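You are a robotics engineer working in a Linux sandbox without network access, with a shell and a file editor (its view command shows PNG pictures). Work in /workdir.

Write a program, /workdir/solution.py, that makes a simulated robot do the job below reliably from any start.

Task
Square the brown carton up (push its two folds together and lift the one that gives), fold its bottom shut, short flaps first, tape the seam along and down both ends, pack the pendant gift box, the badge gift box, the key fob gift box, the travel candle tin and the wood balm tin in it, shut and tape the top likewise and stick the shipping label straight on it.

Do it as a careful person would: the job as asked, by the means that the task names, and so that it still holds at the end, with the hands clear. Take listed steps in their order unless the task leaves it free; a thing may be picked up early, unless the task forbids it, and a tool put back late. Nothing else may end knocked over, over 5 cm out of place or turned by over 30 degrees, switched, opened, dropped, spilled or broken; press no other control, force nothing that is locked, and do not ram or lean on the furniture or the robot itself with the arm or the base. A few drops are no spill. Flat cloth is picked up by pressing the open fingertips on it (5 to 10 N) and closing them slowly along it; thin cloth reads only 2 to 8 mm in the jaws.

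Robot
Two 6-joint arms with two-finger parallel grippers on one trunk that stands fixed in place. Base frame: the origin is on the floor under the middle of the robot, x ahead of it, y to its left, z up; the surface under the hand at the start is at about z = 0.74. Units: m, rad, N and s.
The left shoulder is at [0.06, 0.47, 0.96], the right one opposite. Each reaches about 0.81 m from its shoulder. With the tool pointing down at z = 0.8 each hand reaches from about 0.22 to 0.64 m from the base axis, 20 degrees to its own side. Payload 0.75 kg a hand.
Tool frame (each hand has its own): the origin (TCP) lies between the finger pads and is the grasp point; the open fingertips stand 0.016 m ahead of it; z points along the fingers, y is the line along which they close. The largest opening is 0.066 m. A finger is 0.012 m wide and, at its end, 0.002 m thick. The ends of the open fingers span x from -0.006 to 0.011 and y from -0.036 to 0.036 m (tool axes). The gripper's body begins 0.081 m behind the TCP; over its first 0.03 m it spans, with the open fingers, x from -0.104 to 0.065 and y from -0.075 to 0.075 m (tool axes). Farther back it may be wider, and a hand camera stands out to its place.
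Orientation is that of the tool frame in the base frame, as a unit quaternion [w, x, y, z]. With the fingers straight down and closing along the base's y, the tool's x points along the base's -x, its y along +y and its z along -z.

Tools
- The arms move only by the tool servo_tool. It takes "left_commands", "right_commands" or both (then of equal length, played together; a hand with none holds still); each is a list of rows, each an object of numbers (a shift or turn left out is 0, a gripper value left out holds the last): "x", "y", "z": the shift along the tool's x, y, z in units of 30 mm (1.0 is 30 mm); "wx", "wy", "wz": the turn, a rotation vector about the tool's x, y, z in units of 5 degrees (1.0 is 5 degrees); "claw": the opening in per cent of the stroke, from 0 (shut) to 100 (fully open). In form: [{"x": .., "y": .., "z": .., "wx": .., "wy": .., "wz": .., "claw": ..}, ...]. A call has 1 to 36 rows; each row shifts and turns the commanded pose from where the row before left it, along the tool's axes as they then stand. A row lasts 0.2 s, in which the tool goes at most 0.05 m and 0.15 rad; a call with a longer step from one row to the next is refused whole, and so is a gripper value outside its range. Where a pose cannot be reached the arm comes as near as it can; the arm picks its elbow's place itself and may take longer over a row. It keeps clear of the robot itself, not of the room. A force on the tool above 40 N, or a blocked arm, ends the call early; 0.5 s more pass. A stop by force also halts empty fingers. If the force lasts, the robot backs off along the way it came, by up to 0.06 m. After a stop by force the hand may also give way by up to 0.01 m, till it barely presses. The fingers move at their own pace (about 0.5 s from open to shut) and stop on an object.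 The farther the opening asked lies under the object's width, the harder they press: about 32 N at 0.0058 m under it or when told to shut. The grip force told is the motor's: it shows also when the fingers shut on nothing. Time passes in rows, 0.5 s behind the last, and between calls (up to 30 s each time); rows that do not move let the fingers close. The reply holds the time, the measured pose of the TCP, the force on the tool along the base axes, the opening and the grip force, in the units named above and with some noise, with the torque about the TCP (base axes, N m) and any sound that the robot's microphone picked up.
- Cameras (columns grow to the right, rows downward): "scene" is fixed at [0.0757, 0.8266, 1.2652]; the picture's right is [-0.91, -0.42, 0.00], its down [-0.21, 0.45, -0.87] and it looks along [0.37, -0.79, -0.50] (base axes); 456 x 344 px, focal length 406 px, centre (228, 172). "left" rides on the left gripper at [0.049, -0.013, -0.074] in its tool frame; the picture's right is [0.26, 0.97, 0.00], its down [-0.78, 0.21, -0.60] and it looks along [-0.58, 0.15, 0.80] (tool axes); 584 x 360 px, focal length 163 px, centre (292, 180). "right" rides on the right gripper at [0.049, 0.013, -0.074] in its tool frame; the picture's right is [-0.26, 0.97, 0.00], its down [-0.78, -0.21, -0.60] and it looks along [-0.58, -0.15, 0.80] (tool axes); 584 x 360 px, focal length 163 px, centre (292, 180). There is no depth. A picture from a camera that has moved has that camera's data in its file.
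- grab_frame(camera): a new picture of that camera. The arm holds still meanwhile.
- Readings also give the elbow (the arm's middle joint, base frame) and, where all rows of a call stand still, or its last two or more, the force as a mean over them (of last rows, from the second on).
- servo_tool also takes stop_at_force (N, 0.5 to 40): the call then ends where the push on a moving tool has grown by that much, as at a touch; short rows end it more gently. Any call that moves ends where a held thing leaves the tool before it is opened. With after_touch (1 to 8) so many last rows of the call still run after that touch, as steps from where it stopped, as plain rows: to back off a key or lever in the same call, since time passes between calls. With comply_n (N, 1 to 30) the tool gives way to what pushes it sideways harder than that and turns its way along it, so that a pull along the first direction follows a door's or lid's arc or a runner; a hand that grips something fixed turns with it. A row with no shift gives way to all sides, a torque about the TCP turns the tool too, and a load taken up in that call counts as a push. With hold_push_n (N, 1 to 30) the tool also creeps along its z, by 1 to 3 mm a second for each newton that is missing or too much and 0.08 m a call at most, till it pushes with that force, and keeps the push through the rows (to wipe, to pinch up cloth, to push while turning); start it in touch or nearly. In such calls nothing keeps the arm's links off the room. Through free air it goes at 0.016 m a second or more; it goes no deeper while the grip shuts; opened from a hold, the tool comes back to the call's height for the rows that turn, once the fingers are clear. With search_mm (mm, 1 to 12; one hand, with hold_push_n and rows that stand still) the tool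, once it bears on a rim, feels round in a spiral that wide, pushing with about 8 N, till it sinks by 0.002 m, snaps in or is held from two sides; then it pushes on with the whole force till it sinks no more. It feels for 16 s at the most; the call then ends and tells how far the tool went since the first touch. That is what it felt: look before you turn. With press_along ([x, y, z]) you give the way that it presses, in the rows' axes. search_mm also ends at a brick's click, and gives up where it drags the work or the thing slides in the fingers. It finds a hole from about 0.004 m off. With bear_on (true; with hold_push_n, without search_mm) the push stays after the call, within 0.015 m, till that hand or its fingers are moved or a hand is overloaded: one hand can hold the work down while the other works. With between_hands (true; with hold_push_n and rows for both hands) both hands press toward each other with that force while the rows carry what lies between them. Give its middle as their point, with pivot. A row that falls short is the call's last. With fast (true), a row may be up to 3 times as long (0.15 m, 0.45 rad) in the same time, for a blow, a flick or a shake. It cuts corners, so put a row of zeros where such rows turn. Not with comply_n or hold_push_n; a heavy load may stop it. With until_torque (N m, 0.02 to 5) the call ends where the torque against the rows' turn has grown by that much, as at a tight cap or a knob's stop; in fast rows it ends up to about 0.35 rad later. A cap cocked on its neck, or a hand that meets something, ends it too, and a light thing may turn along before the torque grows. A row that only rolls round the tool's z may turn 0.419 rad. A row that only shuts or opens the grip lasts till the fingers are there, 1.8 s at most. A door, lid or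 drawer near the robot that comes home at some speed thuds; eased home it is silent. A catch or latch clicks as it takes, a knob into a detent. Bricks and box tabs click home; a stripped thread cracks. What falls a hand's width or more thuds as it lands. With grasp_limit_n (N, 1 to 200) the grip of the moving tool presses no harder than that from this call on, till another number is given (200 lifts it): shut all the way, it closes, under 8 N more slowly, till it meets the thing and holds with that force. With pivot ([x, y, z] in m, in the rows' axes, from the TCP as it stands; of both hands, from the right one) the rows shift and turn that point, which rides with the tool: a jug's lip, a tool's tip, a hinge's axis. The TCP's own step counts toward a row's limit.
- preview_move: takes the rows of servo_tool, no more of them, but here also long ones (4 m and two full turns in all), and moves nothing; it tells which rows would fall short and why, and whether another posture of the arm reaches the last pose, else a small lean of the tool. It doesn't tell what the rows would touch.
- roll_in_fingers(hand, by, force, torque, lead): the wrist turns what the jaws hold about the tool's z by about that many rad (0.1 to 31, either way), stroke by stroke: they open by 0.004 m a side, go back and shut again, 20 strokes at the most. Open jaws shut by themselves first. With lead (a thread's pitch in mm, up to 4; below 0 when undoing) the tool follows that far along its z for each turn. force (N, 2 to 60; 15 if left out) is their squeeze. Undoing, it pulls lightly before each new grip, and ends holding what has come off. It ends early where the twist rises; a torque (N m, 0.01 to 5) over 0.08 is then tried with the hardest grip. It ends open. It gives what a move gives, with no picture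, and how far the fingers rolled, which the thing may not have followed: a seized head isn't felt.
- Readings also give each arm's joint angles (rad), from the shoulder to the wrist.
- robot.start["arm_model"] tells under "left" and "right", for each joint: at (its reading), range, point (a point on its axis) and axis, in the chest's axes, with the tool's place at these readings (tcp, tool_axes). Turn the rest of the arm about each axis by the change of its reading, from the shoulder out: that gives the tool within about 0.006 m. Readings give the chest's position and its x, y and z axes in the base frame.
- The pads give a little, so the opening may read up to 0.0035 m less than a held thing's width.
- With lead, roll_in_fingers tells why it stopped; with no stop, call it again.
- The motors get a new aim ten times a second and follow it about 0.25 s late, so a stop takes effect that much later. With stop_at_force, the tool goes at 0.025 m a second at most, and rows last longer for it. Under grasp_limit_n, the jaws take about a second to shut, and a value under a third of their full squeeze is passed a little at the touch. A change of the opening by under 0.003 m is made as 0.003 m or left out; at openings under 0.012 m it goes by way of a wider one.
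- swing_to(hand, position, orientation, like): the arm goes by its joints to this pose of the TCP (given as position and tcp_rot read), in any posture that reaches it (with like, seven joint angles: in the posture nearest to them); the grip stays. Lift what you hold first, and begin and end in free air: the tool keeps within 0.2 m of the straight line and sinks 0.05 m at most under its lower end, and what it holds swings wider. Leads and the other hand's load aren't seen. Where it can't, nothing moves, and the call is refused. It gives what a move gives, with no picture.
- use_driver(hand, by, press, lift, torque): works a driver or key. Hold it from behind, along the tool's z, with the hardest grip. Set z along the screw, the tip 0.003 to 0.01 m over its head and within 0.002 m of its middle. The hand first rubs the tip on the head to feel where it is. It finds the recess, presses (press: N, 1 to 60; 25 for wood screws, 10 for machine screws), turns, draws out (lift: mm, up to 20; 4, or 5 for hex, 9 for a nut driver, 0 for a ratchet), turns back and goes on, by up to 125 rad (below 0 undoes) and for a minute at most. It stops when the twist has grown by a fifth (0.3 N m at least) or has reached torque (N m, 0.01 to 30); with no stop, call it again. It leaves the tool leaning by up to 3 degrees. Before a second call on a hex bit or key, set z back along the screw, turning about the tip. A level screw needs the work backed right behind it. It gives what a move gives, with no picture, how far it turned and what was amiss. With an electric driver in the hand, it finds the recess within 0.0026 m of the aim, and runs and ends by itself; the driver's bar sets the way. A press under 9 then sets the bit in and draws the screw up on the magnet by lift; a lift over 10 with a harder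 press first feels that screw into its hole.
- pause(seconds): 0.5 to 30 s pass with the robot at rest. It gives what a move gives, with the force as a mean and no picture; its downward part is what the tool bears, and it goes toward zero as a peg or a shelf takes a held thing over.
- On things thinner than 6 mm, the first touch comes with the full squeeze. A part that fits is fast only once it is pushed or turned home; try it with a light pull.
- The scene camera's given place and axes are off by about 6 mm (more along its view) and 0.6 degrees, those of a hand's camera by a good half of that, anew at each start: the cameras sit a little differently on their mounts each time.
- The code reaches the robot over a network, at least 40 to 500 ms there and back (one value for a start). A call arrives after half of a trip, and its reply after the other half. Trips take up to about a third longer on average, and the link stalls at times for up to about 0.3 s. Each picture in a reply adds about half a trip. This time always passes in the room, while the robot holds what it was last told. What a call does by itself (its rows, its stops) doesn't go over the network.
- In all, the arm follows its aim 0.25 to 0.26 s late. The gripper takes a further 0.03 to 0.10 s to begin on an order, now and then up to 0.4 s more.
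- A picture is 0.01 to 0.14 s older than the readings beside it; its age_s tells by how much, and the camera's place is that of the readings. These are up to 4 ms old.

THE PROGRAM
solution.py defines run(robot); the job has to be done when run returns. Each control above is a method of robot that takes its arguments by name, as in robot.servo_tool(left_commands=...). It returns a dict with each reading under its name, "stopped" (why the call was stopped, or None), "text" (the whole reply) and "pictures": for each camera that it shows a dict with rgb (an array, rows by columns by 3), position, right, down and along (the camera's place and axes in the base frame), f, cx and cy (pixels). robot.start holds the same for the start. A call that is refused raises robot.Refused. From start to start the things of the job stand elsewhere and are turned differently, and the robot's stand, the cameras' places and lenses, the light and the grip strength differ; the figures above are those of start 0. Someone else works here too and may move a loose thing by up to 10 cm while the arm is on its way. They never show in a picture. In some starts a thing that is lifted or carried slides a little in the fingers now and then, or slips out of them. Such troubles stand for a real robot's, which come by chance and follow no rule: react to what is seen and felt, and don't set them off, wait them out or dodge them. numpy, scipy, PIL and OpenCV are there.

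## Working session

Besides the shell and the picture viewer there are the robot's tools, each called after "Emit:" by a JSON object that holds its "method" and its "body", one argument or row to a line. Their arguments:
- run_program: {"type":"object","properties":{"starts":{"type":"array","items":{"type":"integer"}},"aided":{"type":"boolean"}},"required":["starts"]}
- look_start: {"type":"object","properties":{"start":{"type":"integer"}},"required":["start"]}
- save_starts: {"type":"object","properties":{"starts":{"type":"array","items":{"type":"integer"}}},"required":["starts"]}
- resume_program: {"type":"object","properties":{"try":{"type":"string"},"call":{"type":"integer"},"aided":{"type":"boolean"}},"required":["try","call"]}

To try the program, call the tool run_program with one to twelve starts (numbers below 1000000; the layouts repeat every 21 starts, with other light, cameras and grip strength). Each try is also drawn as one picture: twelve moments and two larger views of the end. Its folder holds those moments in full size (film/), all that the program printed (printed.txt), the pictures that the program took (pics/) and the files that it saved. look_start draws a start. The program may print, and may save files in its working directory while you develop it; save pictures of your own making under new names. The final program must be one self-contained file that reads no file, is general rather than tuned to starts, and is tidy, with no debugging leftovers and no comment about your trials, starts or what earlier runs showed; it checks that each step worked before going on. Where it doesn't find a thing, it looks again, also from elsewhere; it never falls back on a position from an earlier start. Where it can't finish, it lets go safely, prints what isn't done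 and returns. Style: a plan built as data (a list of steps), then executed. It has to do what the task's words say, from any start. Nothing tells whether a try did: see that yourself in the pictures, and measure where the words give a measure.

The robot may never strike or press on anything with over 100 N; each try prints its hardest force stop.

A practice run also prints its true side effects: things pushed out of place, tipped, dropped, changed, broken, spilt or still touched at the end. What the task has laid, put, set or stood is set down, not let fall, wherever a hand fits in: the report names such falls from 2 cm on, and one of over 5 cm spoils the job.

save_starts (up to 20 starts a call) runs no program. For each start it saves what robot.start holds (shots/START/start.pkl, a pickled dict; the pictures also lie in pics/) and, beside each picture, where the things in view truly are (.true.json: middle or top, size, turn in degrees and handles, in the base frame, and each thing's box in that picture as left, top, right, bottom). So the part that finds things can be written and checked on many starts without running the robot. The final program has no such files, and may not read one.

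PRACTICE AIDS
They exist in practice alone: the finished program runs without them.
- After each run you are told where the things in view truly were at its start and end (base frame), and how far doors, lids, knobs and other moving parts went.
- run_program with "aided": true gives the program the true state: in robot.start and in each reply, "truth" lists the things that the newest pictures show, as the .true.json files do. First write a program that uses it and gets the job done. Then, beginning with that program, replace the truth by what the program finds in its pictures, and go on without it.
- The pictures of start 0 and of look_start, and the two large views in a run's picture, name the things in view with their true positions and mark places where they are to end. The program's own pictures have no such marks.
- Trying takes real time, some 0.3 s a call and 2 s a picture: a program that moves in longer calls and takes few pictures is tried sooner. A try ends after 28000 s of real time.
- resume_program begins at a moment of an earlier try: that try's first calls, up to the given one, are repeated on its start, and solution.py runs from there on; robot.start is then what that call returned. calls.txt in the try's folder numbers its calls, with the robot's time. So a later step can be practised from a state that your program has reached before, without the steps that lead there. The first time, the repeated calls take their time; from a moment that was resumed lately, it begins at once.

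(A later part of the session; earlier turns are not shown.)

```bash
cd /workdir; cat w/src/4_calibration.py w/src/5_motion.py
```

```text
# ---------------------------------------------------------------- calibration

@dataclass
class Calibration:
    """What the joint readings and the cameras' told poses are off by."""
    offset: dict = field(default_factory=lambda: {hand: np.zeros(6) for hand in HANDS})
    mount: dict = field(default_factory=lambda: {name: np.eye(4) for name in HANDS + ("scene",)})

    SPREAD = 2 * ([0.03, 0.01, 0.01, 0.07, 0.03, 0.07] + [0.004] * 3 + [0.005] * 3) + [0.008] * 3 + [0.01] * 3

    @classmethod
    def of(cls, x):
        return cls({"left": x[:6], "right": x[12:18]},
                   {"left": nudge(x[6:12]), "right": nudge(x[18:24]), "scene": nudge(x[24:30])})

    def tool(self, view):
        return forward(view.camera, view.joints + self.offset[view.camera])

    def in_tool(self, view):
        return view.in_tool @ self.mount[view.camera]

    def pose(self, view):
        if view.camera == "scene":
            return view.told @ self.mount["scene"]
        return self.tool(view) @ self.in_tool(view)


def calibrate(views):
    """Fit the arms' and cameras' errors to pictures of the flat carton and the open fingers."""
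    rough, cache = spot(views, [FLAT], 0, FLAT_YAWS), {}

    def state(x):
        if x.tobytes() not in cache:
            cache.clear()
            cache[x.tobytes()] = Calibration.of(x), apply(slide(rough, x[30:]), FLAT.corners)
        return cache[x.tobytes()]

    def carton_in(view):
        return Sighting(view, FLAT, lambda x: apply(inv(state(x)[0].pose(view)), state(x)[1]))

    def fingers_in(view):
        return Sighting(view, OPEN_FINGERS, lambda x: apply(inv(state(x)[0].in_tool(view)), OPEN_FINGERS.corners))

    sightings = [carton_in(v) for v in views] + [fingers_in(v) for v in views if v.camera != "scene"]
    result = fit(sightings, Calibration.SPREAD + [0.03, 0.03, 6], reaches=(40, 40, 30, 20, 12, 8, 5, 4, 4))
    if result.share < 0.75:
        raise Trouble("the pictures of the flat carton do not agree")
    return Calibration.of(result.x), flat_carton(slide(rough, result.x[30:]))


# ---------------------------------------------------------------- motion

STIFFNESS = vec(75, 250, 220, 75, 150, 13)            # N m / rad
FRICTION = vec(1.8, 13.0, 8.0, 4.0, 4.0, 3.8) / 1000  # rad that a joint trails its command
SAG = vec(0, 0.045, 0.016, 0.113, 0.13, 0)            # rad / m of the hand's lever
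TIP = vec(0.003, 0, 0.016)
FINGER = 0.033


@dataclass
class Goal:
    """A true pose of the tool, and the force that it is to push with at a point of the tool."""
    pose: np.ndarray
    push: np.ndarray = field(default_factory=lambda: np.zeros(3))
    at: np.ndarray = field(default_factory=TIP.copy)

    def moved(self, T):
        return replace(self, pose=T @ self.pose, push=along(T, self.push))

    def toward(self, other, t):
        pose = blend(self.pose @ shift(other.at), other.pose @ shift(other.at), t) @ shift(-other.at)
        return Goal(pose, (1 - t) * self.push + t * other.push, other.at)


def tip(point, way, push=0 * Z, at=TIP):
    """The goal that brings the fingertips (or the tool's point `at`) to a point."""
    return Goal(shift(point) @ attitude(way) @ shift(-at), np.array(push, float), at)


class Arm:
    """Turns true joint angles into commands that allow for offsets, friction, sag and loads."""

    def __init__(self, hand, read):
        self.hand = hand
        self.offset = np.zeros(6)
        self.weight, self.weight_at = 0, np.zeros(3)
        self.anchor(read)

    def anchor(self, q):
        self.q = self.strained = q
        self.goal = Goal(forward(self.hand, q))
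        self.sent = forward(self.hand, q - self.offset)
        self.slack, self.trim = np.zeros(6), np.zeros(6)

    def solve(self, pose, near=None):
        q = inverse(self.hand, pose, self.q if near is None else near)
        read = q - self.offset
        if apart(forward(self.hand, q), pose)[0] > 0.004 or (read < JOINT_LOW).any() or (read > JOINT_HIGH).any():
            raise Trouble(f"the {self.hand} arm cannot reach {place(pose).round(2)}")
        return q

    def command(self, q, goal):
        load = torques(self.hand, q, goal.at, goal.push) + torques(self.hand, q, self.weight_at, Z * self.weight)
        strained = q + self.trim + load / STIFFNESS
        self.slack = np.clip(self.slack + (strained - self.strained) / 0.0015, -1, 1)
        self.q, self.goal, self.strained = q, goal, strained
        lift = SAG * torques(self.hand, q, -Z * 0.12, Z)
        return forward(self.hand, strained - self.offset + self.slack * FRICTION + lift)

    def row(self, pose):
        step, self.sent = inv(self.sent) @ pose, pose
        values = np.r_[place(step) / 0.03, np.degrees(rotvec(step)) / 5]
        return dict(zip(("x", "y", "z", "wx", "wy", "wz"), values.tolist()))


class Rig:
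    """The robot's arms, cameras and microphone."""

    def __init__(self, robot):
        self.robot, self.reading, self.sounds = robot, robot.start, []
        self.calibration = Calibration()
        self.arms = {hand: Arm(hand, self.read(hand)) for hand in HANDS}
        self.whites = {name: View(picture).white for name, picture in robot.start["pictures"].items()}

    def call(self, tool, **arguments):
        reply = getattr(self.robot, tool)(**arguments)
        self.sounds += [line for line in reply["text"].splitlines() if line.startswith("heard")]
        if "left_position" in reply:
            self.reading = reply
        return reply

    def heard(self, sound):
        """Whether this sound has come since it was last asked."""
        heard, self.sounds = any(sound in line for line in self.sounds), []
        return heard

    def read(self, hand):
        return np.delete(self.reading[hand + "_joint angles"], 2)

    def joints(self, hand):
        return self.read(hand) + self.arms[hand].offset

    def tool(self, hand):
        return forward(hand, self.joints(hand))

    def goal(self, hand):
        return self.arms[hand].goal

    def gap(self, hand):
        return self.reading[hand + "_finger_gap"]

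    def adopt(self, calibration):
        self.calibration = calibration
        for hand, arm in self.arms.items():
            change, arm.offset = calibration.offset[hand] - arm.offset, calibration.offset[hand]
            arm.q, arm.strained = arm.q + change, arm.strained + change
            arm.goal = Goal(forward(hand, arm.q))

    def look(self, camera):
        view = View(self.call("grab_frame", camera=camera)["pictures"][camera], self.whites[camera])
        view.camera = camera
        if camera in HANDS:
            view.joints = self.read(camera)
            view.in_tool = inv(forward(camera, view.joints)) @ view.told
        view.pose = self.calibration.pose(view)
        return view

    def send(self, tracks, claw, **options):
        """Send tracks as rows; returns why the robot stopped, if it did."""
        poses = {hand: [self.arms[hand].command(*step) for step in track] for hand, track in tracks.items()}
        rows = {hand: [] for hand in tracks}
        for step in zip(*poses.values()):
            ends = {hand: (self.arms[hand].sent, pose) for hand, pose in zip(poses, step)}
            parts = int(max(max(np.divide(apart(*pair), (0.045, 0.14))) for pair in ends.values())) + 1
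            for hand, pair in ends.items():
                rows[hand] += [self.arms[hand].row(blend(*pair, (k + 1) / parts)) for k in range(parts)]
        for hand, opening in claw.items():
            if opening is not None:
                rows[hand][0]["claw"] = float(opening)
        for first in range(0, max(map(len, rows.values())), 36):
            commands = {hand + "_commands": rows[hand][first:first + 36] for hand in rows}
            why = self.call("servo_tool", **commands, **options)["stopped"]
            if why:
                return why

    def play(self, tracks, claw=None, **options):
        """Play, for each hand, a list of (joint angles, goal); the lists are equally long.

        Joint friction alone can read as a force stop, so a move is taken up once more after one.
        """
        claw = claw if isinstance(claw, dict) else dict.fromkeys(tracks, claw)
        for _ in range(2):
            idle = {hand: (arm.q, arm.goal) for hand, arm in self.arms.items()}
            why = self.send(tracks, claw, **options)
            if not why:
                return
            for hand in HANDS:
                self.swing(hand, self.joints(hand))
            distances = sum(norm([q - self.joints(hand) for q, _ in track], axis=1) for hand, track in tracks.items())
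            tracks = {hand: tracks.get(hand, [idle[hand]] * len(distances))[distances.argmin():] for hand in HANDS}
        raise Blocked(why)

    def move(self, *stages, step=0.02, swivel=0.08, **options):
        """Go in straight lines through stages, each of them a goal for one hand or both."""
        tracks = {hand: [(self.arms[hand].q, self.goal(hand))] for hand in stages[0]}
        for stage in stages:
            n = int(max(max(np.divide(apart(tracks[h][-1][1].pose, stage[h].pose), (step, swivel))) for h in tracks)) + 1
            for hand, track in tracks.items():
                q, start = track[-1]
                for k in range(n):
                    goal = start.toward(stage[hand], (k + 1) / n)
                    track.append((self.arms[hand].solve(goal.pose, q), goal))
        self.play({hand: track[1:] for hand, track in tracks.items()}, **options)

    def travel(self, *stages, step=0.035, swivel=0.12, **options):
        """Go through free air by the joints; a stage gives each hand a goal or joint angles."""
        tracks = {hand: [self.arms[hand].q] for hand in stages[0]}
        for stage in stages:
            ends, n = {}, 1
            for hand, track in tracks.items():
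                end = stage[hand]
                ends[hand] = self.arms[hand].solve(end.pose, track[-1]) if isinstance(end, Goal) else np.array(end)
                poses = [forward(hand, q) for q in np.linspace(track[-1], ends[hand], 11)]
                n = max(n, 1 + int(10 * max(max(np.divide(apart(*p), (step, swivel))) for p in zip(poses, poses[1:]))))
            for hand, track in tracks.items():
                track += list(np.linspace(track[-1], ends[hand], n + 1)[1:])
        for hand in tracks:
            self.arms[hand].trim = np.zeros(6)
        self.play({h: [(q, Goal(forward(h, q))) for q in track[1:]] for h, track in tracks.items()}, **options)

    def swing(self, hand, q):
        """A joint move by the robot itself: it can flip the wrist, and it sets the command anew."""
        arm = self.arms[hand]
        arm.anchor(q)
        arm.sent = arm.command(q, arm.goal)
        why = self.call("swing_to", hand=hand, position=place(arm.sent).tolist(),
                        orientation=np.roll(Rotation.from_matrix(arm.sent[:3, :3]).as_quat(), 1).tolist(),
                        like=np.insert(q - arm.offset, 2, 0).tolist())["stopped"]
        if why:
            arm.anchor(self.joints(hand))
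            raise Blocked(why)

    def hold(self, *hands, **options):
        self.play({hand: [(self.arms[hand].q, self.goal(hand))] for hand in hands}, **options)

    def grip(self, hand, opening, limit=200):
        self.hold(hand, claw=opening, grasp_limit_n=limit)

    def miss(self, hand):
        """How far the point that the goal is about lies from where it should."""
        goal = self.goal(hand)
        return apply(self.tool(hand), goal.at) - apply(goal.pose, goal.at)

    def settle(self, *hands, within=0.0012):
        """Take out what friction has left, in free air."""
        for _ in range(3):
            astray = [hand for hand in hands if norm(self.miss(hand)) > within]
            if not astray:
                return
            for hand in astray:
                self.arms[hand].trim += 0.7 * (self.arms[hand].q - self.joints(hand))
            self.hold(*astray)

    def nudge(self, step=0.02, claw=None, **shifts):
        """Shift hands from their goals, and end their push."""
        self.move({h: Goal(shift(d) @ self.goal(h).pose) for h, d in shifts.items()}, step=step, claw=claw)
```

```bash
cd /workdir; cat w/src/6_setup.py w/src/7_carton.py
```

```text
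# ---------------------------------------------------------------- setting the carton up

REST = (0.18, -0.26, 2.05, 0.0, 1.35, 0.18)
SURVEY = [(0.64, 0.0, 2.15, 0.9, 0.55, -0.2), (0.99, 0.45, 1.38, -0.3, 1.1, -2.0), (0.4, 0.5, 1.44, 0.75, 1.45, -0.4),
          (0.46, 0.6, 1.3, 0.84, 1.16, 1.65), (1.15, 0.5, 1.26, -0.37, 1.12, 1.2), (0.9, 0.45, 1.45, 0.05, 0.6, 1.2)]
FLAT_PLACE = shift(0.405, 0.03, TABLE)


class Job:
    """What is known about the work so far."""

    def __init__(self, robot):
        self.rig = Rig(robot)
        self.carton = None
        self.places = {}
        self.gun_in_tool = None


def both(goal_of):
    return {hand: goal_of(SIDE[hand]) for hand in HANDS}


def leaning(side, tilt):
    """The tool pointing down, with its wrist leant out to this side."""
    return turn(X, -side * tilt) @ DOWN


def tilted(way, azimuth, tilt):
    """The attitude nearest to `way` whose wrist is leant from upright toward this azimuth."""
    z = -vec(sin(tilt) * cos(azimuth), sin(tilt) * sin(azimuth), cos(tilt))
    axis = np.cross(way[:3, 2], z)
    return spin(axis / max(norm(axis), 1e-9) * np.arctan2(norm(axis), way[:3, 2] @ z)) @ attitude(way)


def homeward(hand, pose, tilt):
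    return tilted(pose, heading(SHOULDER[hand] - place(pose)), tilt)


def survey(job):
    rig = job.rig
    for hand in reversed(HANDS):
        rig.swing(hand, vec(*REST))
    for attempt in range(3):
        views = [rig.look("scene")]
        for hand in HANDS:
            for q in SURVEY:
                rig.travel({hand: q}, claw=100)
                views.append(rig.look(hand))
            rig.travel({hand: REST})
        try:
            calibration, job.carton = calibrate(views)
            return rig.adopt(calibration)
        except Trouble:
            if attempt == 2:
                raise


def watch(job, y=None):
    """Bring both hands to where their cameras see the carton from above and from both sides."""
    y = place(job.carton.pose)[1] if y is None else y
    job.rig.travel(both(lambda s: tip(vec(0.35, 0.6 * y + s * 0.21, 1.03), leaning(s, 20))))


def match_carton(views, carton, spread, squared=0):
    def guess(x):
        return replace(carton, pose=slide(carton.pose, x), squared=carton.squared + x[3])

    result = fit([Sighting(v, CARTON, lambda x, v=v: v.local(guess(x).corners())) for v in views], spread + (squared + 1e-6,))
    print('      match', result.x * vec(1e3, 1e3, 1, 1), result.spread * vec(1e3, 1e3, 1, 1), result.hits, '%.2f' % result.share)
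    return result.share * (result.hits > 60), guess(result.x)


def track(job, cameras=HANDS + ("scene",), guesses=None, squared=0):
    """Bring the carton's place on the table, and if asked its walls' angle, up to date."""
    views, guesses = [job.rig.look(camera) for camera in cameras], guesses or [job.carton]
    best = (0, None)
    for x, y in ((0, 0), (0, 0.05), (0, -0.05), (0.05, 0), (-0.05, 0), (0, 0.1), (0, -0.1), (0.1, 0), (-0.1, 0)):
        for guess in guesses:
            found = match_carton(views, replace(guess, pose=shift(x, y, 0) @ guess.pose), (0.03, 0.03, 8), squared)
            best = max(best, found, key=lambda pair: pair[0])
            if best[0] > 0.9:
                break
        if best[0] > 0.75:
            job.carton = best[1]
            return
    raise Trouble("the carton does not look as it should")


def approach(job, hand, thing, above):
    """Bring the hand to above(pose) of a thing that may have been moved; returns its pose."""
    rig, pose = job.rig, job.places.get(thing.name)
    lookouts = [REST] + SURVEY
    for _ in range(len(lookouts) + 3):
        if pose is not None:
            rig.travel({hand: above(pose)}, claw=100)
            found = thing.find([rig.look(hand)], pose)
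            if found is not None and apart(found, pose)[0] < 0.012:
                job.places[thing.name] = found
                return found
            pose = found
        if pose is None and lookouts:
            rig.travel({hand: lookouts.pop(0)}, claw=100)
            pose = thing.find([rig.look(hand), rig.look("scene")])
    raise Trouble(f"the {thing.name} is not to be found")


def refind_flat(job):
    views = [job.rig.look(camera) for camera in HANDS + ("scene",)]
    for pose in (job.carton.pose @ FLAT_MIDDLE @ inv(LYING), spot(views, [FLAT], 0, FLAT_YAWS)):
        result = fit_world(views, [FLAT], lambda x: slide(pose, x), (0.03, 0.03, 8))
        if result.share > 0.75 and result.hits > 100:
            job.carton = flat_carton(slide(pose, result.x))
            return slide(pose, result.x)
    raise Trouble("the flat carton is lost from sight")


def drag(job, start, end, reach, height, force):
    """Press a fingertip of each hand on the carton, and drag it from one level frame to another."""
    rig = job.rig

    def fingers(frame, lift, force=0):
        tips = {hand: frame @ shift(0, SIDE[hand] * reach, height + lift) @ DOWN for hand in HANDS}
        return {hand: tip(place(pose), homeward(hand, pose, 28), -Z * force) for hand, pose in tips.items()}

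    rig.travel(fingers(start, 0.05), claw=0)
    rig.move(fingers(start, 0.015), fingers(start, 0), fingers(start, 0, force), step=0.008)
    rig.move(*[fingers(blend(start, end, t), 0, force) for t in np.linspace(0.1, 1, 10)], step=0.01, swivel=0.04)
    rig.move(fingers(end, 0), fingers(end, 0.04), step=0.015)
    job.carton = replace(job.carton, pose=end @ inv(start) @ job.carton.pose)


def straighten(job):
    """Bring the flat carton to the middle of the free room."""
    for _ in range(4):
        job.rig.travel(both(lambda s: tip(vec(0.38, 0.03 + s * 0.15, 0.93), leaning(s, 20))), claw=0)
        on_table = refind_flat(job)
        distance, angle = apart(on_table, FLAT_PLACE)
        if distance < 0.012 and angle < 0.05:
            return
        drag(job, on_table, FLAT_PLACE, 0.11, 0.009, 5)
    raise Trouble("the flat carton does not follow the fingers")


PAD = vec(TIP[0], -FINGER, TIP[2])
# The walls' angle, the squeeze, the left and the right tool's tilt, how far the carton has been
# taken to the right, how far it is tipped up on the left, and how hard the left hand presses down.
SQUARING = [(2, 6, 32, 20, 0, 0, 8), (4, 10, 32, 20, 0, 0, 8), (7, 18, 32, 20, 0, 0, 8), (12, 14, 32, 20, 0, 0, 8),
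            (20, 10, 32, 20, 0, 0, 8), (30, 6, 32, 20, 0, 0, 8), (40, 4, 32, 20, 0, 0, 6), (50, 3, 32, 22, 0, 0, 3),
            (56, 3, 32, 24, 0, 0, 0), (60, 3, 32, 25, 0, 2, 0), (64, 3, 32, 26, 0.05, 2, 0), (68, 3, 36, 28, 0.11, 2, 0),
            (80, 3, 44, 35, 0.11, 4, 0), (92, 3, 50, 42, 0.11, 10, 0), (105, 3, 56, 48, 0.11, 16, 0),
            (120, 3, 62, 54, 0.11, 21, 0), (137, 4, 68, 58, 0.11, 25, 0)]
EASING = [(120, 3, 62, 54, 0.11, 21, 0), (105, 2, 56, 48, 0.11, 14, 0), (95, 1, 48, 42, 0.11, 6, 0),
          (88, 0, 44, 38, 0.11, 1, 0)]


def square_up(job):
    """The left fingertips stop the left fold; a right finger pushes the right fold and lifts it.

    The walls are pushed well past square, since they spring back, and are let return gently.
    """
    rig, start = job.rig, job.carton
    fold = start.pose @ shift(-LENGTH / 2, -WIDTH / 2 - 0.003, 0) @ inv(LYING)

    def hands(angle, squeeze, left_tilt, right_tilt, drift, tipped, press, play=0, lift=0):
        T = shift(0, -drift, lift) @ turn(X, tipped)
        left = apply(T, vec(0, LENGTH + 0.001 + play, 0))
        right = apply(T, vec(0, -WIDTH * cos(angle) - play, WIDTH * sin(angle) - 0.001))
        inward = unit(left - right)
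        return {"left": tip(left, leaning(1, left_tilt), -squeeze * inward - Z * press).moved(fold),
                "right": tip(right, leaning(-1, right_tilt), squeeze * inward, PAD).moved(fold)}

    rig.travel(hands(2, 0, 32, 20, 0, 0, 0, 0.012, 0.1), claw={"left": 0, "right": 100})
    rig.move(hands(2, 0, 32, 20, 0, 0, 0, 0.012, 0.012))
    rig.settle(*HANDS)
    rig.move(hands(2, 0, 32, 20, 0, 0, 0, 0.006), hands(2, 0, 32, 20, 0, 0, 4), step=0.004)
    for part in (SQUARING[:12], SQUARING[12:], EASING[:2], EASING[2:]):
        rig.move(*[hands(*stage) for stage in part], step=0.007, swivel=0.05)
    rig.nudge(right=vec(0, -0.006, 0.015), step=0.003)
    rig.nudge(left=vec(0, 0.015, 0), right=vec(0, -0.02, 0.02), step=0.008)
    rig.nudge(left=vec(0, 0.03, 0.13), right=vec(0, -0.02, 0.05))
    pose = shift(along(fold, -0.11 * Y)) @ start.pose
    watch(job, place(pose)[1])
    track(job, guesses=[Carton(pose, angle) for angle in (86, 70, 50)], squared=8)


# ---------------------------------------------------------------- turning and folding

STANDING = TABLE + 0.051 + FLAP
SEATED = TABLE + 0.051 + BOARD / 2
ON_ITS_SIDE = TABLE + WIDTH / 2 + BOARD
SHORT_RIM, LONG_RIM = 0.0475, 0.051
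TOP, END = LONG_RIM + BOARD / 2, (LENGTH + BOARD) / 2


def level(x, y, z, yaw=0):
    return shift(x, y, z) @ turn(Z, yaw)


def slew(job, end):
    """Bring the shut carton to another place on the table."""
    for _ in range(3):
        drag(job, job.carton.deck(), end, 0.092, TOP, 5)
        watch(job)
        track(job)
        distance, angle = apart(job.carton.deck(), end)
        if distance < 0.015 and angle < 0.1:
            return
    raise Trouble("the carton does not follow the fingers")


def roll(job, first, last, grip, end):
    """Take the carton between both hands by its end walls, roll it and set it down at `end`.

    The hands roll from `first` to `last`: at 0 their cameras face the robot, at 90 upward.
    Their fingertips are apart across the carton's width, which keeps it square, and nearly
    at right angles to the walls, where they hold best.
    """
    rig, start = job.rig, job.carton.deck()

    def hands(frame, t, play=0, squeeze=0):
        angle = first + t * (last - first)
        tilt = 9 * sin(angle)
        return both(lambda s: tip(vec(grip, s * (END + play), 0.02),
                                  pointing(vec(sin(tilt), -s * cos(tilt), 0), -X), -s * squeeze * Y)
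                    .moved(frame @ turn(Y, angle)))

    def aloft(frame):
        return shift(0, 0, 0.905 - frame[2, 3]) @ frame

    rig.travel(hands(shift(0.11 * Z) @ start, 0, 0.035), claw=100)
    rig.move(hands(shift(0.03 * Z) @ start, 0, 0.018), hands(start, 0, 0.014))
    rig.settle(*HANDS)
    rig.move(hands(start, 0), hands(start, 0, 0, 10), step=0.004)
    rig.move(*[hands(blend(aloft(start), aloft(end), t), t, 0, 10) for t in np.linspace(0, 1, 13)], step=0.015)
    rig.move(hands(shift(0.012 * Z) @ end, 1, 0, 10), step=0.012)
    rig.move(hands(shift(-0.002 * Z) @ end, 1, 0, 10), step=0.004)
    rig.move(*[hands(end, 1, 0, squeeze) for squeeze in (8, 6, 4, 2, 0)], hands(end, 1, 0.014), step=0.002)
    rig.move(hands(shift(0.02 * Z) @ end, 1, 0.025), hands(shift(0.11 * Z) @ end, 1, 0.045))
    job.carton = replace(job.carton, pose=end @ turn(Y, last - first) @ inv(start) @ job.carton.pose, squared=88)
    watch(job)
    track(job, squared=4)


def fold_short_flaps(job, to):
    """Push both short flaps in and crease them in the jaws, so that they stay in.

    While the hands hold the end walls they take the carton to `to`.
    """
    rig, deck = job.rig, job.carton.deck()
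    up = job.carton.upper_end()

    def pushing(angle, radius, tilt, gap=0.003):
        inward, height = radius * sin(angle) - gap * cos(angle), radius * cos(angle) + gap * sin(angle)
        return both(lambda s: tip(vec(0, s * (LENGTH / 2 - inward), SHORT_RIM + height), leaning(s, tilt)).moved(deck))

    def astride(inward, height, tilt, frame=deck):
        return both(lambda s: tip(vec(0, s * (LENGTH / 2 - inward), SHORT_RIM + height), leaning(s, tilt)).moved(frame))

    rig.travel(pushing(-20, 0.1, 45), claw=0)
    rig.move(pushing(-15, 0.06, 55))
    rig.move(*[pushing(a, 0.055, 55 - 0.3 * a) for a in range(0, 91, 10)],
             *[pushing(a, 0.05, 28 - (a - 90) / 4) for a in range(100, 131, 10)], step=0.012)
    rig.move(*[pushing(a, 0.05, 22) for a in range(120, 50, -15)], astride(0.016, 0.045, 8))
    rig.move(astride(0.016, 0.03, 8), claw=85)
    rig.move(astride(0.016, -0.042, 8), step=0.01)
    rig.move(astride(0.008, -0.042, 5), claw=40)
    rig.move(astride(0.004, -0.042, 2), claw=10)
    rig.move(astride(0.005, -0.042, 6), claw=22)
    rig.move(*[astride(0.005, -0.042 + 0.012 * sin(180 * t) ** 0.5, 6, blend(deck, to, t)) for t in np.linspace(0.05, 0.95, 10)],
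             astride(0.005, -0.042, 6, to), step=0.015)
    rig.move(astride(0.016, -0.035, 10, to), claw=85)
    rig.move(astride(0.016, 0.03, 22, to), step=0.015)
    rig.move({hand: tip(apply(rig.goal(hand).pose, TIP) + Z * 0.075, homeward(hand, rig.goal(hand).pose, 40)) for hand in HANDS})
    job.carton = replace(job.carton, pose=to @ inv(deck) @ job.carton.pose, flaps={**job.carton.flaps, (up, 1): 98, (up, 3): 98})
    watch(job)
    track(job, squared=3)


def fold_long_flaps(job):
    """Push both long flaps in at once; they spring back half way."""
    rig, deck = job.rig, job.carton.deck()
    ways = {1: tilted(DOWN, 52, 50), -1: tilted(DOWN, 210, 42)}

    def pushing(angle, radius, force=0, gap=0.004):
        inward, height = radius * sin(angle) - gap * cos(angle), radius * cos(angle) + gap * sin(angle)
        return both(lambda s: tip(vec(s * (WIDTH / 2 + 0.001 - inward), 0, LONG_RIM + height), ways[s],
                                  -force * vec(s * cos(angle), 0, sin(angle))).moved(deck))

    rig.travel(pushing(-14, 0.1), claw=0)
    rig.move(pushing(-10, 0.064))
    rig.settle(*HANDS)
    rig.move(*[pushing(angle, radius, force) for angle, radius, force in (
        (-2, 0.064, 0), (5, 0.064, 4), (15, 0.064, 7), (25, 0.064, 7), (35, 0.063, 6))], step=0.008)
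    rig.move(*[pushing(angle, radius, force) for angle, radius, force in (
        (50, 0.062, 5), (65, 0.06, 4), (80, 0.058, 4), (90, 0.056, 5), (90, 0.056, 10))], step=0.008)
    rig.move(pushing(80, 0.058), pushing(60, 0.062), pushing(40, 0.07), pushing(25, 0.1), step=0.012)
    up = job.carton.upper_end()
    job.carton.flaps.update({(up, 0): 49, (up, 2): 49})
    watch(job)
    track(job, squared=2)
```

```bash
cd /workdir; cat w/src/8_taping.py w/src/9_plan.py; cat w/mk.py w/dev.py; cat /tmp/d.py /tmp/v.py
```

```text
# ---------------------------------------------------------------- taping

GRIP = shift(0.05, 0, -0.005) @ axes(X, -Y, -Z) @ turn(Y, 35)
GUN_HULL = np.vstack([drum(*ROLLER[:2], ROLLER_RADIUS, (-0.029, 0.025))[0], drum(0.129, 0.026, 0.053, (-0.024, 0.024))[0],
                      block((0.06, 0.2), (-0.02, 0.03), (-0.029,))])


def gun_goal(job, gun, push=0 * Z):
    """The right hand's goal that puts the gun at this pose."""
    return Goal(gun @ inv(job.gun_in_tool), np.array(push, float), apply(job.gun_in_tool, ROLLER))


def reared(lying, t, lift=0):
    """The gun on its way from lying flat (t = 0) to standing on its roller (t = 1)."""
    gun = lying @ shift(ROLLER) @ turn(Z, -20 * t) @ turn(Y, 45 * t) @ turn(X, 55 * t * t) @ shift(-ROLLER)
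    return shift(0, 0, TABLE + lift - apply(gun, GUN_HULL)[:, 2].min()) @ gun


def see_gun(job):
    """Bring the gun's pose in the hand up to date."""
    rig, known = job.rig, job.gun_in_tool
    result = fit_world([rig.look("right")], [HANDLE_AND_HUB], lambda x: rig.tool("right") @ nudge(x) @ known,
                       (0.003, 0.002, 0.003, 0.02, 0.08, 0.08), reaches=(40, 30, 20, 12, 6, 4, 4))
    if result.hits < 40:
        raise Trouble("the tape gun is not in the hand as it should be")
    job.gun_in_tool = nudge(result.x) @ known


def take_gun(job):
    """Grip the handle and rear the gun up on its roller, since it would twist out if lifted flat."""
    rig, arm = job.rig, job.rig.arms["right"]
    lying = approach(job, "right", GUN, lambda pose: Goal(shift(0.09 * Z) @ pose @ GRIP))
    rig.move({"right": Goal(shift(0.03 * Z) @ lying @ GRIP)}, claw=62)
    rig.settle("right")
    rig.move({"right": Goal(lying @ GRIP)}, step=0.01)
    rig.settle("right")
    rig.grip("right", 0)
    if not 0.015 < rig.gap("right") < 0.026:
        raise Trouble("the hand has missed the tape gun")
    job.gun_in_tool = inv(rig.tool("right")) @ lying
    see_gun(job)
    arm.weight, arm.weight_at = GUN_WEIGHT / 2, apply(job.gun_in_tool, GUN_BALANCE)
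    rig.move(*[{"right": gun_goal(job, reared(lying, t, 0.002 * t))} for t in np.linspace(0.1, 1, 10)], swivel=0.05)
    arm.weight = GUN_WEIGHT
    rig.move({"right": gun_goal(job, reared(lying, 1, 0.05))})
    see_gun(job)


def put_gun_back(job):
    rig, arm, lying = job.rig, job.rig.arms["right"], job.places[GUN.name]
    rig.move({"right": gun_goal(job, reared(lying, 1, 0.05))}, step=0.025)
    see_gun(job)
    rig.move({"right": gun_goal(job, reared(lying, 1, 0.002))}, step=0.012)
    arm.weight = GUN_WEIGHT / 2
    rig.move(*[{"right": gun_goal(job, reared(lying, t, 0.002 * t))} for t in np.linspace(0.9, 0, 10)], swivel=0.05)
    arm.weight, job.gun_in_tool = 0, None
    rig.grip("right", 70)
    rig.nudge(right=vec(-0.01, 0, 0.09))


@dataclass(frozen=True)
class Spot:
    """A point of the tape's way, in the carton's level frame, and how far the gun leans ahead there.

    `facing` is 0 on the first end wall, 90 on top and 180 on the last.
    """
    along_seam: float
    height: float
    facing: float
    lean: float

    def point(self):
        return vec(0, self.along_seam, self.height)

    def normal(self):
        return vec(0, -cos(self.facing), sin(self.facing))


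FIRST_WALL = [Spot(-END, TOP - depth, 0, lean) for depth, lean in ((0.047, -56), (0.027, -62), (0.008, -64))]
FIRST_EDGE = [Spot(-END, TOP, facing, lean) for facing, lean in ((0, -62), (30, -42), (60, -21), (90, 0))]
SEAM = [Spot(s, TOP, 90, max(0, 100 * s)) for s in np.linspace(-0.1, 0.1, 11)]
LAST_EDGE = [Spot(END, TOP, facing, lean) for facing, lean in ((90, 10), (120, 27), (150, 44), (180, 60))]
LAST_WALL = [Spot(END, TOP - depth, 180, 60) for depth in (0.004, 0.027, 0.047)]


def rolling(job, spot, force=0, clear=0):
    """The stage with the roller pressed on a spot, or held clear of it."""
    deck, roller = job.carton.deck(), spot.point() + spot.normal() * (ROLLER_RADIUS + 0.001 + clear)
    gun = deck @ shift(roller) @ turn(X, -spot.lean) @ axes(-Z, -Y, -X) @ shift(-ROLLER)
    return {"right": gun_goal(job, gun, along(deck, -force * spot.normal()))}


def dab(job, spot):
    """Press the roller on a spot just hard enough for the tape to take: more would cock the gun."""
    rig = job.rig
    rig.move(rolling(job, spot, clear=0.008), step=0.01, swivel=0.06)
    see_gun(job)
    rig.move(rolling(job, spot, clear=0.008))
    rig.settle("right")
    rig.heard("rip")
    for force in range(1, 9):
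        rig.move(rolling(job, spot, force), step=0.004)
        if rig.heard("rip"):
            break
    gun(job, "right", tag=f"f{force}")
    rig.move(rolling(job, spot), rolling(job, spot, clear=0.008), step=0.008)


def stroke(job, spots):
    """Roll the tape on along the top."""
    rig = job.rig
    rig.move(rolling(job, spots[0], clear=0.008), step=0.015)
    see_gun(job)
    rig.move(rolling(job, spots[0], clear=0.008))
    rig.settle("right")
    rig.move(rolling(job, spots[0]), rolling(job, spots[0], 6), step=0.004); gun(job, "right")
    rig.move(*[rolling(job, spot, 6) for spot in spots[1:]], step=0.007); gun(job, "right")
    rig.move(rolling(job, spots[-1]), rolling(job, spots[-1], clear=0.008), step=0.008)


def hold_seam(job):
    """Press both long flaps down, one with each finger of the left hand."""
    rig, deck = job.rig, job.carton.deck()

    def holding(height, force=0):
        way = pointing(vec(0, -sin(36), -cos(36)), Y)
        return {"left": tip(vec(0, 0.07, TOP + height), way, -Z * force).moved(deck)}

    rig.travel(holding(0.1), claw=90)
    rig.move(holding(0.06))
    rig.settle("left")
    rig.move(holding(0.04, 4), holding(0.002, 12), holding(0.002, 22), step=0.008)
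    up = job.carton.upper_end()
    job.carton.flaps.update({(up, 0): 90, (up, 2): 90})


def hold_flap(job):
    """Move the left hand out of the gun's way, to press on the far flap alone."""
    rig, deck = job.rig, job.carton.deck()

    def holding(height, force=0):
        way = pointing(tilted(DOWN, 50, 48)[:3, 2], -X)
        return {"left": tip(vec(0.058, 0.02, TOP + height), way, -Z * force).moved(deck)}

    rig.nudge(left=along(deck, vec(0, 0, 0.001)))
    rig.nudge(left=along(deck, vec(0.01, 0.03, 0.05)))
    rig.travel(holding(0.05), claw=0)
    rig.move(holding(0.002), holding(0.002, 18), step=0.012)


def cut(job):
    """Tip the gun back till its blade bites on the end wall, and draw it away."""
    rig, spot = job.rig, Spot(END, TOP - 0.062, 180, 33)
    rig.move(rolling(job, spot, clear=0.012), step=0.01, swivel=0.05)
    for force in range(0, 6):
        rig.move(rolling(job, spot, force), step=0.005); gun(job, "right", tag=f"cut{force}")
        if rig.heard("snap"):
            break
    rig.move(rolling(job, spot, clear=0.025), rolling(job, replace(spot, height=TOP + 0.05), clear=0.025), step=0.015)


def bare_spots(job):
    """Look at the seam from both ends; tape shows as a change of colour from the card beside it."""
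    rig, deck = job.rig, job.carton.deck()
    rig.travel({"left": REST, "right": REST}, claw=100)
    rig.travel({"left": tip(vec(0, 0.16, 0.1), pointing(vec(0, -0.4, -1), -Z)).moved(deck),
                "right": tip(vec(-0.01, -0.16, 0.12), pointing(vec(0.3, 0.3, -1), Y)).moved(deck)})
    views = [rig.look(hand) for hand in HANDS]

    def taped(spot, view):
        point = spot.point() - Z * 0.005 * (spot.facing != 90)
        if along(deck, spot.normal()) @ unit(place(view.pose) - apply(deck, point)) < 0.15:
            return False
        pixels = view.pixel(view.local(apply(deck, point + block((-0.045, -0.012, 0.012, 0.045), (0,), (0,)))))[None]
        colours = np.array([sample(image, pixels)[0] for image in (view.u, view.v, np.log(view.bright))])
        change = norm(colours[:, 1:3].mean(1) - colours[:, ::3].mean(1))
        print('%s%.2f' % (view.camera[0], change), end=' ')
        return change > 0.15 and colours[2].min() > -1.2

    return [spot for spot in FIRST_WALL + SEAM + LAST_WALL if not any([taped(spot, view) for view in views])]


def tape(job):
    """Lay a strip up one end wall, along the seam and down the other; go over what has not stuck."""
    rig, bare = job.rig, FIRST_WALL + SEAM + LAST_WALL
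    waiting = Spot(-END - 0.06, TOP + 0.02, 90, 0)
    for _ in range(3):
        hold_seam(job)
        take_gun(job)
        rig.move(rolling(job, waiting), step=0.025)
        rig.move(rolling(job, FIRST_WALL[0], clear=0.025), step=0.025)
        for spot in FIRST_WALL:
            if spot in bare:
                dab(job, spot)
        rig.move(*[rolling(job, spot, clear=0.01) for spot in FIRST_EDGE], swivel=0.06)
        stroke(job, SEAM[:6])
        hold_flap(job)
        stroke(job, SEAM[4:])
        rig.move(*[rolling(job, spot, clear=0.01) for spot in LAST_EDGE], swivel=0.06)
        for spot in LAST_WALL:
            if spot in bare:
                dab(job, spot)
        cut(job)
        rig.nudge(left=Z * 0.001)
        rig.nudge(left=vec(0, 0.1, 0.06))
        rig.travel({"left": REST})
        rig.move(rolling(job, SEAM[5], clear=0.04), rolling(job, waiting), step=0.025)
        put_gun_back(job)
        bare = bare_spots(job)
        if not bare:
            return
    raise Trouble("the tape does not stick all the way")


# ---------------------------------------------------------------- the plan

PLAN = [
    ("look round and calibrate the arms", survey, ()),
    ("lay the flat carton straight", straighten, ()),
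    ("square the carton up", square_up, ()),
    ("stand it bottom up", roll, (0, 90, -0.03, level(0.39, 0, STANDING))),
    ("fold the bottom's short flaps", fold_short_flaps, (level(0.425, -0.075, STANDING, 46),)),
    ("fold the bottom's long flaps", fold_long_flaps, ()),
    ("tape the bottom", tape, ()),
    ("turn the carton straight", slew, (level(0.41, 0, STANDING),)),
    ("lay it on its side", roll, (90, 0, -0.03, level(0.41, 0, ON_ITS_SIDE))),
    ("stand it on its bottom", roll, (0, -90, 0.03, level(0.41, 0.03, SEATED))),
]


def run(robot):
    job = Job(robot)
    for number, (name, action, arguments) in enumerate(PLAN):
        try:
            action(job, *arguments)
        except (Trouble, robot.Refused) as why:
            print(f"Stopped at '{name}': {why}")
            print("Not done:", "; ".join(step[0] for step in PLAN[number:]))
            return
    print("The carton is packed, taped and labelled.")
"""mk.py LAST [run state first] < extra"""
import sys,glob,zlib,base64,pickle,os
src=''.join(open(f).read() for f in sorted(glob.glob('/workdir/w/src/*.py')))
if sys.argv[1]=='final': open('/workdir/solution.py','w').write(src);sys.exit()
last=int(sys.argv[1]);state='';first=0
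if len(sys.argv)>2:
    d=glob.glob(f'/workdir/runs/{sys.argv[2]}*')[0];b=open(f'{d}/state_{sys.argv[3]}.pkl','rb').read();state=base64.b64encode(zlib.compress(b)).decode()
    first=int(sys.argv[4] if len(sys.argv)>4 else sys.argv[3]) if (len(sys.argv)>4 or sys.argv[3].isdigit()) else 99;print('resume',os.path.basename(d),'call',pickle.loads(b)[0])
extra='' if sys.stdin.isatty() else sys.stdin.read()
s=src+open('/workdir/w/dev.py').read()+f'STATE={state!r};FIRST={first};LAST={last}\n'+extra
compile(s,'s','exec');open('/workdir/solution.py','w').write(s)

# ======== development tail
import pickle, base64, zlib, traceback
np.set_printoptions(suppress=True,linewidth=200,precision=1)
class Spy:
    def __init__(s,r,n=0): s.r=r;s.n=n;s.start=r.start;s.Refused=r.Refused;s.T={};s.seen=[];s.log=[]
    def __getattr__(s,k):
        def f(**a):
            s.n+=1
            o=getattr(s.r,k)(**a)
            for l in o['text'].splitlines():
                if l.startswith('heard') and HEAR: print('    #',s.n,l)
                elif 'short' in l or 'meet' in l: print('    #',s.n,'TEXT',l[:200])
            if o.get('stopped'): print('    #',s.n,'STOP',o['stopped'])
            if o.get('truth'): s.seen=o['truth'];s.T.update({t['name']:dict(t,n=s.n) for t in o['truth']})
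            return o
        return f
HEAR=True
_play=Rig.play
def play(self,tracks,claw=None,**o):
    _play(self,tracks,claw,**o)
    for h in tracks:
        a=self.arms[h];self.robot.log.append(dict(n=self.robot.n,h=h,q=a.q,got=self.joints(h),slack=a.slack,trim=a.trim.copy(),push=a.goal.push,w=a.weight,F=self.reading[h+'_wrist_force'],sent=inverse(h,a.sent,a.q)+a.offset))
Rig.play=play
_look=Rig.look
def look(self,c):
    v=_look(self,c);v.n=self.robot.n;VIEWS.append(dict(n=v.n,camera=c,pose=v.pose,white=v.white,focal=v.focal,centre=v.centre,truth=self.robot.seen,tool={h:self.tool(h) for h in HANDS},gap={h:self.gap(h) for h in HANDS},rgb=v.rgb));return v
Rig.look=look;VIEWS=[]
PARTS={'':(0,-.076,0),'back wall':(0,.076,0),'left wall':(.11,0,0),'right wall':(-.11,0,0)}
for e,s_ in(('bottom',-1),('top',1)): PARTS.update({f'front {e} flap':(0,-.076,s_*.051),f'back {e} flap':(0,.076,s_*.051),f'left {e} flap':(.11,0,s_*.047),f'right {e} flap':(-.11,0,s_*.047)})
def st(job,tag=''):
    r=job.rig;print('  ',r.robot.n,tag,*[f"{h[0]} miss {r.miss(h)*1e3} {np.degrees(rotvec(r.tool(h)@inv(r.goal(h).pose)))} F {np.array(r.reading[h+'_wrist_force'])} g{r.gap(h)*1e3:.0f}" for h in HANDS])
def truth(job,*cams,tag=''):
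    r=job.rig;n0=r.robot.n
    for c in cams: r.look(c)
    T={k:t for k,t in r.robot.T.items() if t['n']>(n0 if cams else n0-4)};o=[];P=[];Q=[];wall=None
    for n,t in T.items():
        k=n[13:]
        if n.startswith('brown carton') and k in PARTS:
            P.append(PARTS[k]);Q.append(t['pivot'] if 'flap' in k else t['centre'])
            if 'flap' in k and abs(t['now'])>1.5: o.append(''.join(w[0] for w in k.split()[:2])+' %.0f'%t['now'])
            if 'wall' in k: wall=t['now'] if 'back' not in k else 180-t['now']
    s=''
    if wall is not None and wall>80 and wall<100 and len(P)>2:
        P,Q=np.array(P),np.array(Q);M=np.eye(4);M[:3,:3]=Rotation.align_vectors(Q-Q.mean(0),P-P.mean(0))[0].as_matrix();M[:3,3]=Q.mean(0)-M[:3,:3]@P.mean(0);job.true=M
        s=f'c {place(M)*1e3} yaw {heading(M[:3,0])-90:.1f}'
        if job.carton: s+=f' est-true {place(inv(Carton(M,90).deck())@job.carton.deck())*1e3} {wrap(heading(job.carton.pose[:3,0])-heading(M[:3,0])):.1f} sq {job.carton.squared:.1f}'
    elif 'brown carton' in T:
        t=T['brown carton'];s=f"front {t['centre']} yaw {t['yaw']+90} tilt {t['tilt']}"
        if job.carton: s+=f" est {apply(job.carton.pose,vec(0,-.076,0))*1e3} {heading(job.carton.pose[:3,0])-90:.1f} {job.carton.squared:.0f}"
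    print('   >>',r.robot.n,tag,s,'wall',wall,*o)
def I(v): return ','.join('%.0f'%(a*1e3) for a in v)
def gun(job,*cams,tag=''):
    from scipy.optimize import least_squares
    r=job.rig
    for c in cams: r.look(c)
    t=r.robot.T.get('red tape gun')
    if not t or t['n']<r.robot.n-2: print('   no gun');return
    est=r.tool('right')@job.gun_in_tool;c,h=np.array(t['centre']),np.array(t['handles'][0])
    def res(w):
        G=spin(w)@attitude(est);return np.r_[(along(G,vec(.0938,.0169,0))-(c-h))*1000,np.degrees(np.arccos(np.clip(G[2,2],-1,1)))-t['tilt'],w*2]
    G=shift(h)@spin(least_squares(res,np.zeros(3)).x)@attitude(est);D=inv(Carton(job.true,90).deck() if hasattr(job,'true') else job.carton.deck());L=D@G
    print('   G',r.robot.n,tag,'at',I(apply(L,ROLLER)-Z*TOP),'e-t',I(apply(D@est,ROLLER)-apply(L,ROLLER)),'t%.0f l%.0f y%.0f'%(np.degrees(np.arctan2(-L[1,0],-L[2,0])),np.degrees(np.arcsin(L[2,2])),np.degrees(np.arcsin(L[1,2]))),'miss',I(along(D,r.miss('right'))),'F',I(along(D,np.array(r.reading['right_wrist_force']))/1e3),'g%.1f'%(r.gap('right')*1e3))
    job.truegun=G
def checkpoint(job,name):
    r=job.rig;spy=r.robot;r.robot=None;rd=r.reading;r.reading={k:v for k,v in rd.items() if k.startswith(HANDS)}
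    d={k:v for k,v in vars(job).items()}
    pickle.dump((spy.n,pack(d)),open(f'state_{name}.pkl','wb'));r.robot=spy
def pack(o):
    if isinstance(o,dict): return {k:pack(v) for k,v in o.items()}
    if isinstance(o,(list,tuple)): return type(o)(pack(v) for v in o)
    if type(o).__name__ in globals() and hasattr(o,'__dict__') and not isinstance(o,type): return {'__c':type(o).__name__,**pack(vars(o))}
    return o
def unpack(o):
    if isinstance(o,dict):
        d={k:unpack(v) for k,v in o.items() if k!='__c'}
        if '__c' not in o: return d
        x=object.__new__(globals()[o['__c']]);vars(x).update(d);return x
    if isinstance(o,(list,tuple)): return type(o)(unpack(v) for v in o)
    return o
def run(robot):
    if STATE:
        n,d=pickle.loads(zlib.decompress(base64.b64decode(STATE)));job=object.__new__(Job);vars(job).update(FRESH());vars(job).update(unpack(d));job.rig.robot=Spy(robot,n)
    else: job=Job(Spy(robot))
    try:
        for number,(name,action,arguments) in list(enumerate(PLAN))[FIRST:LAST+1]:
            action(job,*arguments);print(f'[{number}] {name}: done, call {job.rig.robot.n}, t {job.rig.reading.get("clock")}');checkpoint(job,number+1)
            if AFTER: truth(job)
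        if 'extra' in globals(): extra(job)
    except Exception as e: print('FAILED at call',job.rig.robot.n,type(e).__name__,e,[f'{f.name}:{f.lineno}' for f in traceback.extract_tb(e.__traceback__)[1:]]);truth(job,'scene')
    pickle.dump(job.rig.robot.log,open('log.pkl','wb'));pickle.dump(VIEWS,open('views.pkl','wb'))
def FRESH(): return dict(places={},gun_in_tool=None)
AFTER=True
exec(open('/workdir/w/dry.py').read()); job=load(sys.argv[1],sys.argv[2])
for name,a,args in PLAN[int(sys.argv[3] if len(sys.argv)>3 else sys.argv[2]):S.LAST+1]:
    print(name)
    try: a(job,*args)
    except Trouble as e:
        import traceback;print('TROUBLE',e,[f.lineno for f in traceback.extract_tb(e.__traceback__)])

if hasattr(S,'extra'):
    try: S.extra(job)
    except Trouble as e:
        import traceback;print('TROUBLE',e,[f.lineno for f in traceback.extract_tb(e.__traceback__)])
if len(sys.argv)>4: print(apply(job.rig.goal('right').pose,BODY).round(3)[4::4]*1e3)
exec(open('/workdir/w/lib.py').read())
V=loadviews(sys.argv[1]);sel=[int(a) for a in sys.argv[4:]]
print([(v.n,v.camera[0]) for v in V]) if not sel else 0
V=[v for v in V if v.n in sel] if sel else V[-2:]
ims=[(v.rgb[...,::-1] if v.camera=='scene' else v.rgb[::-1,::-1,::-1]).copy() for v in V]
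mont(ims,'/workdir/w/a.png',int(sys.argv[2]),float(sys.argv[3]),[f'{v.n} {v.camera}' for v in V])
```

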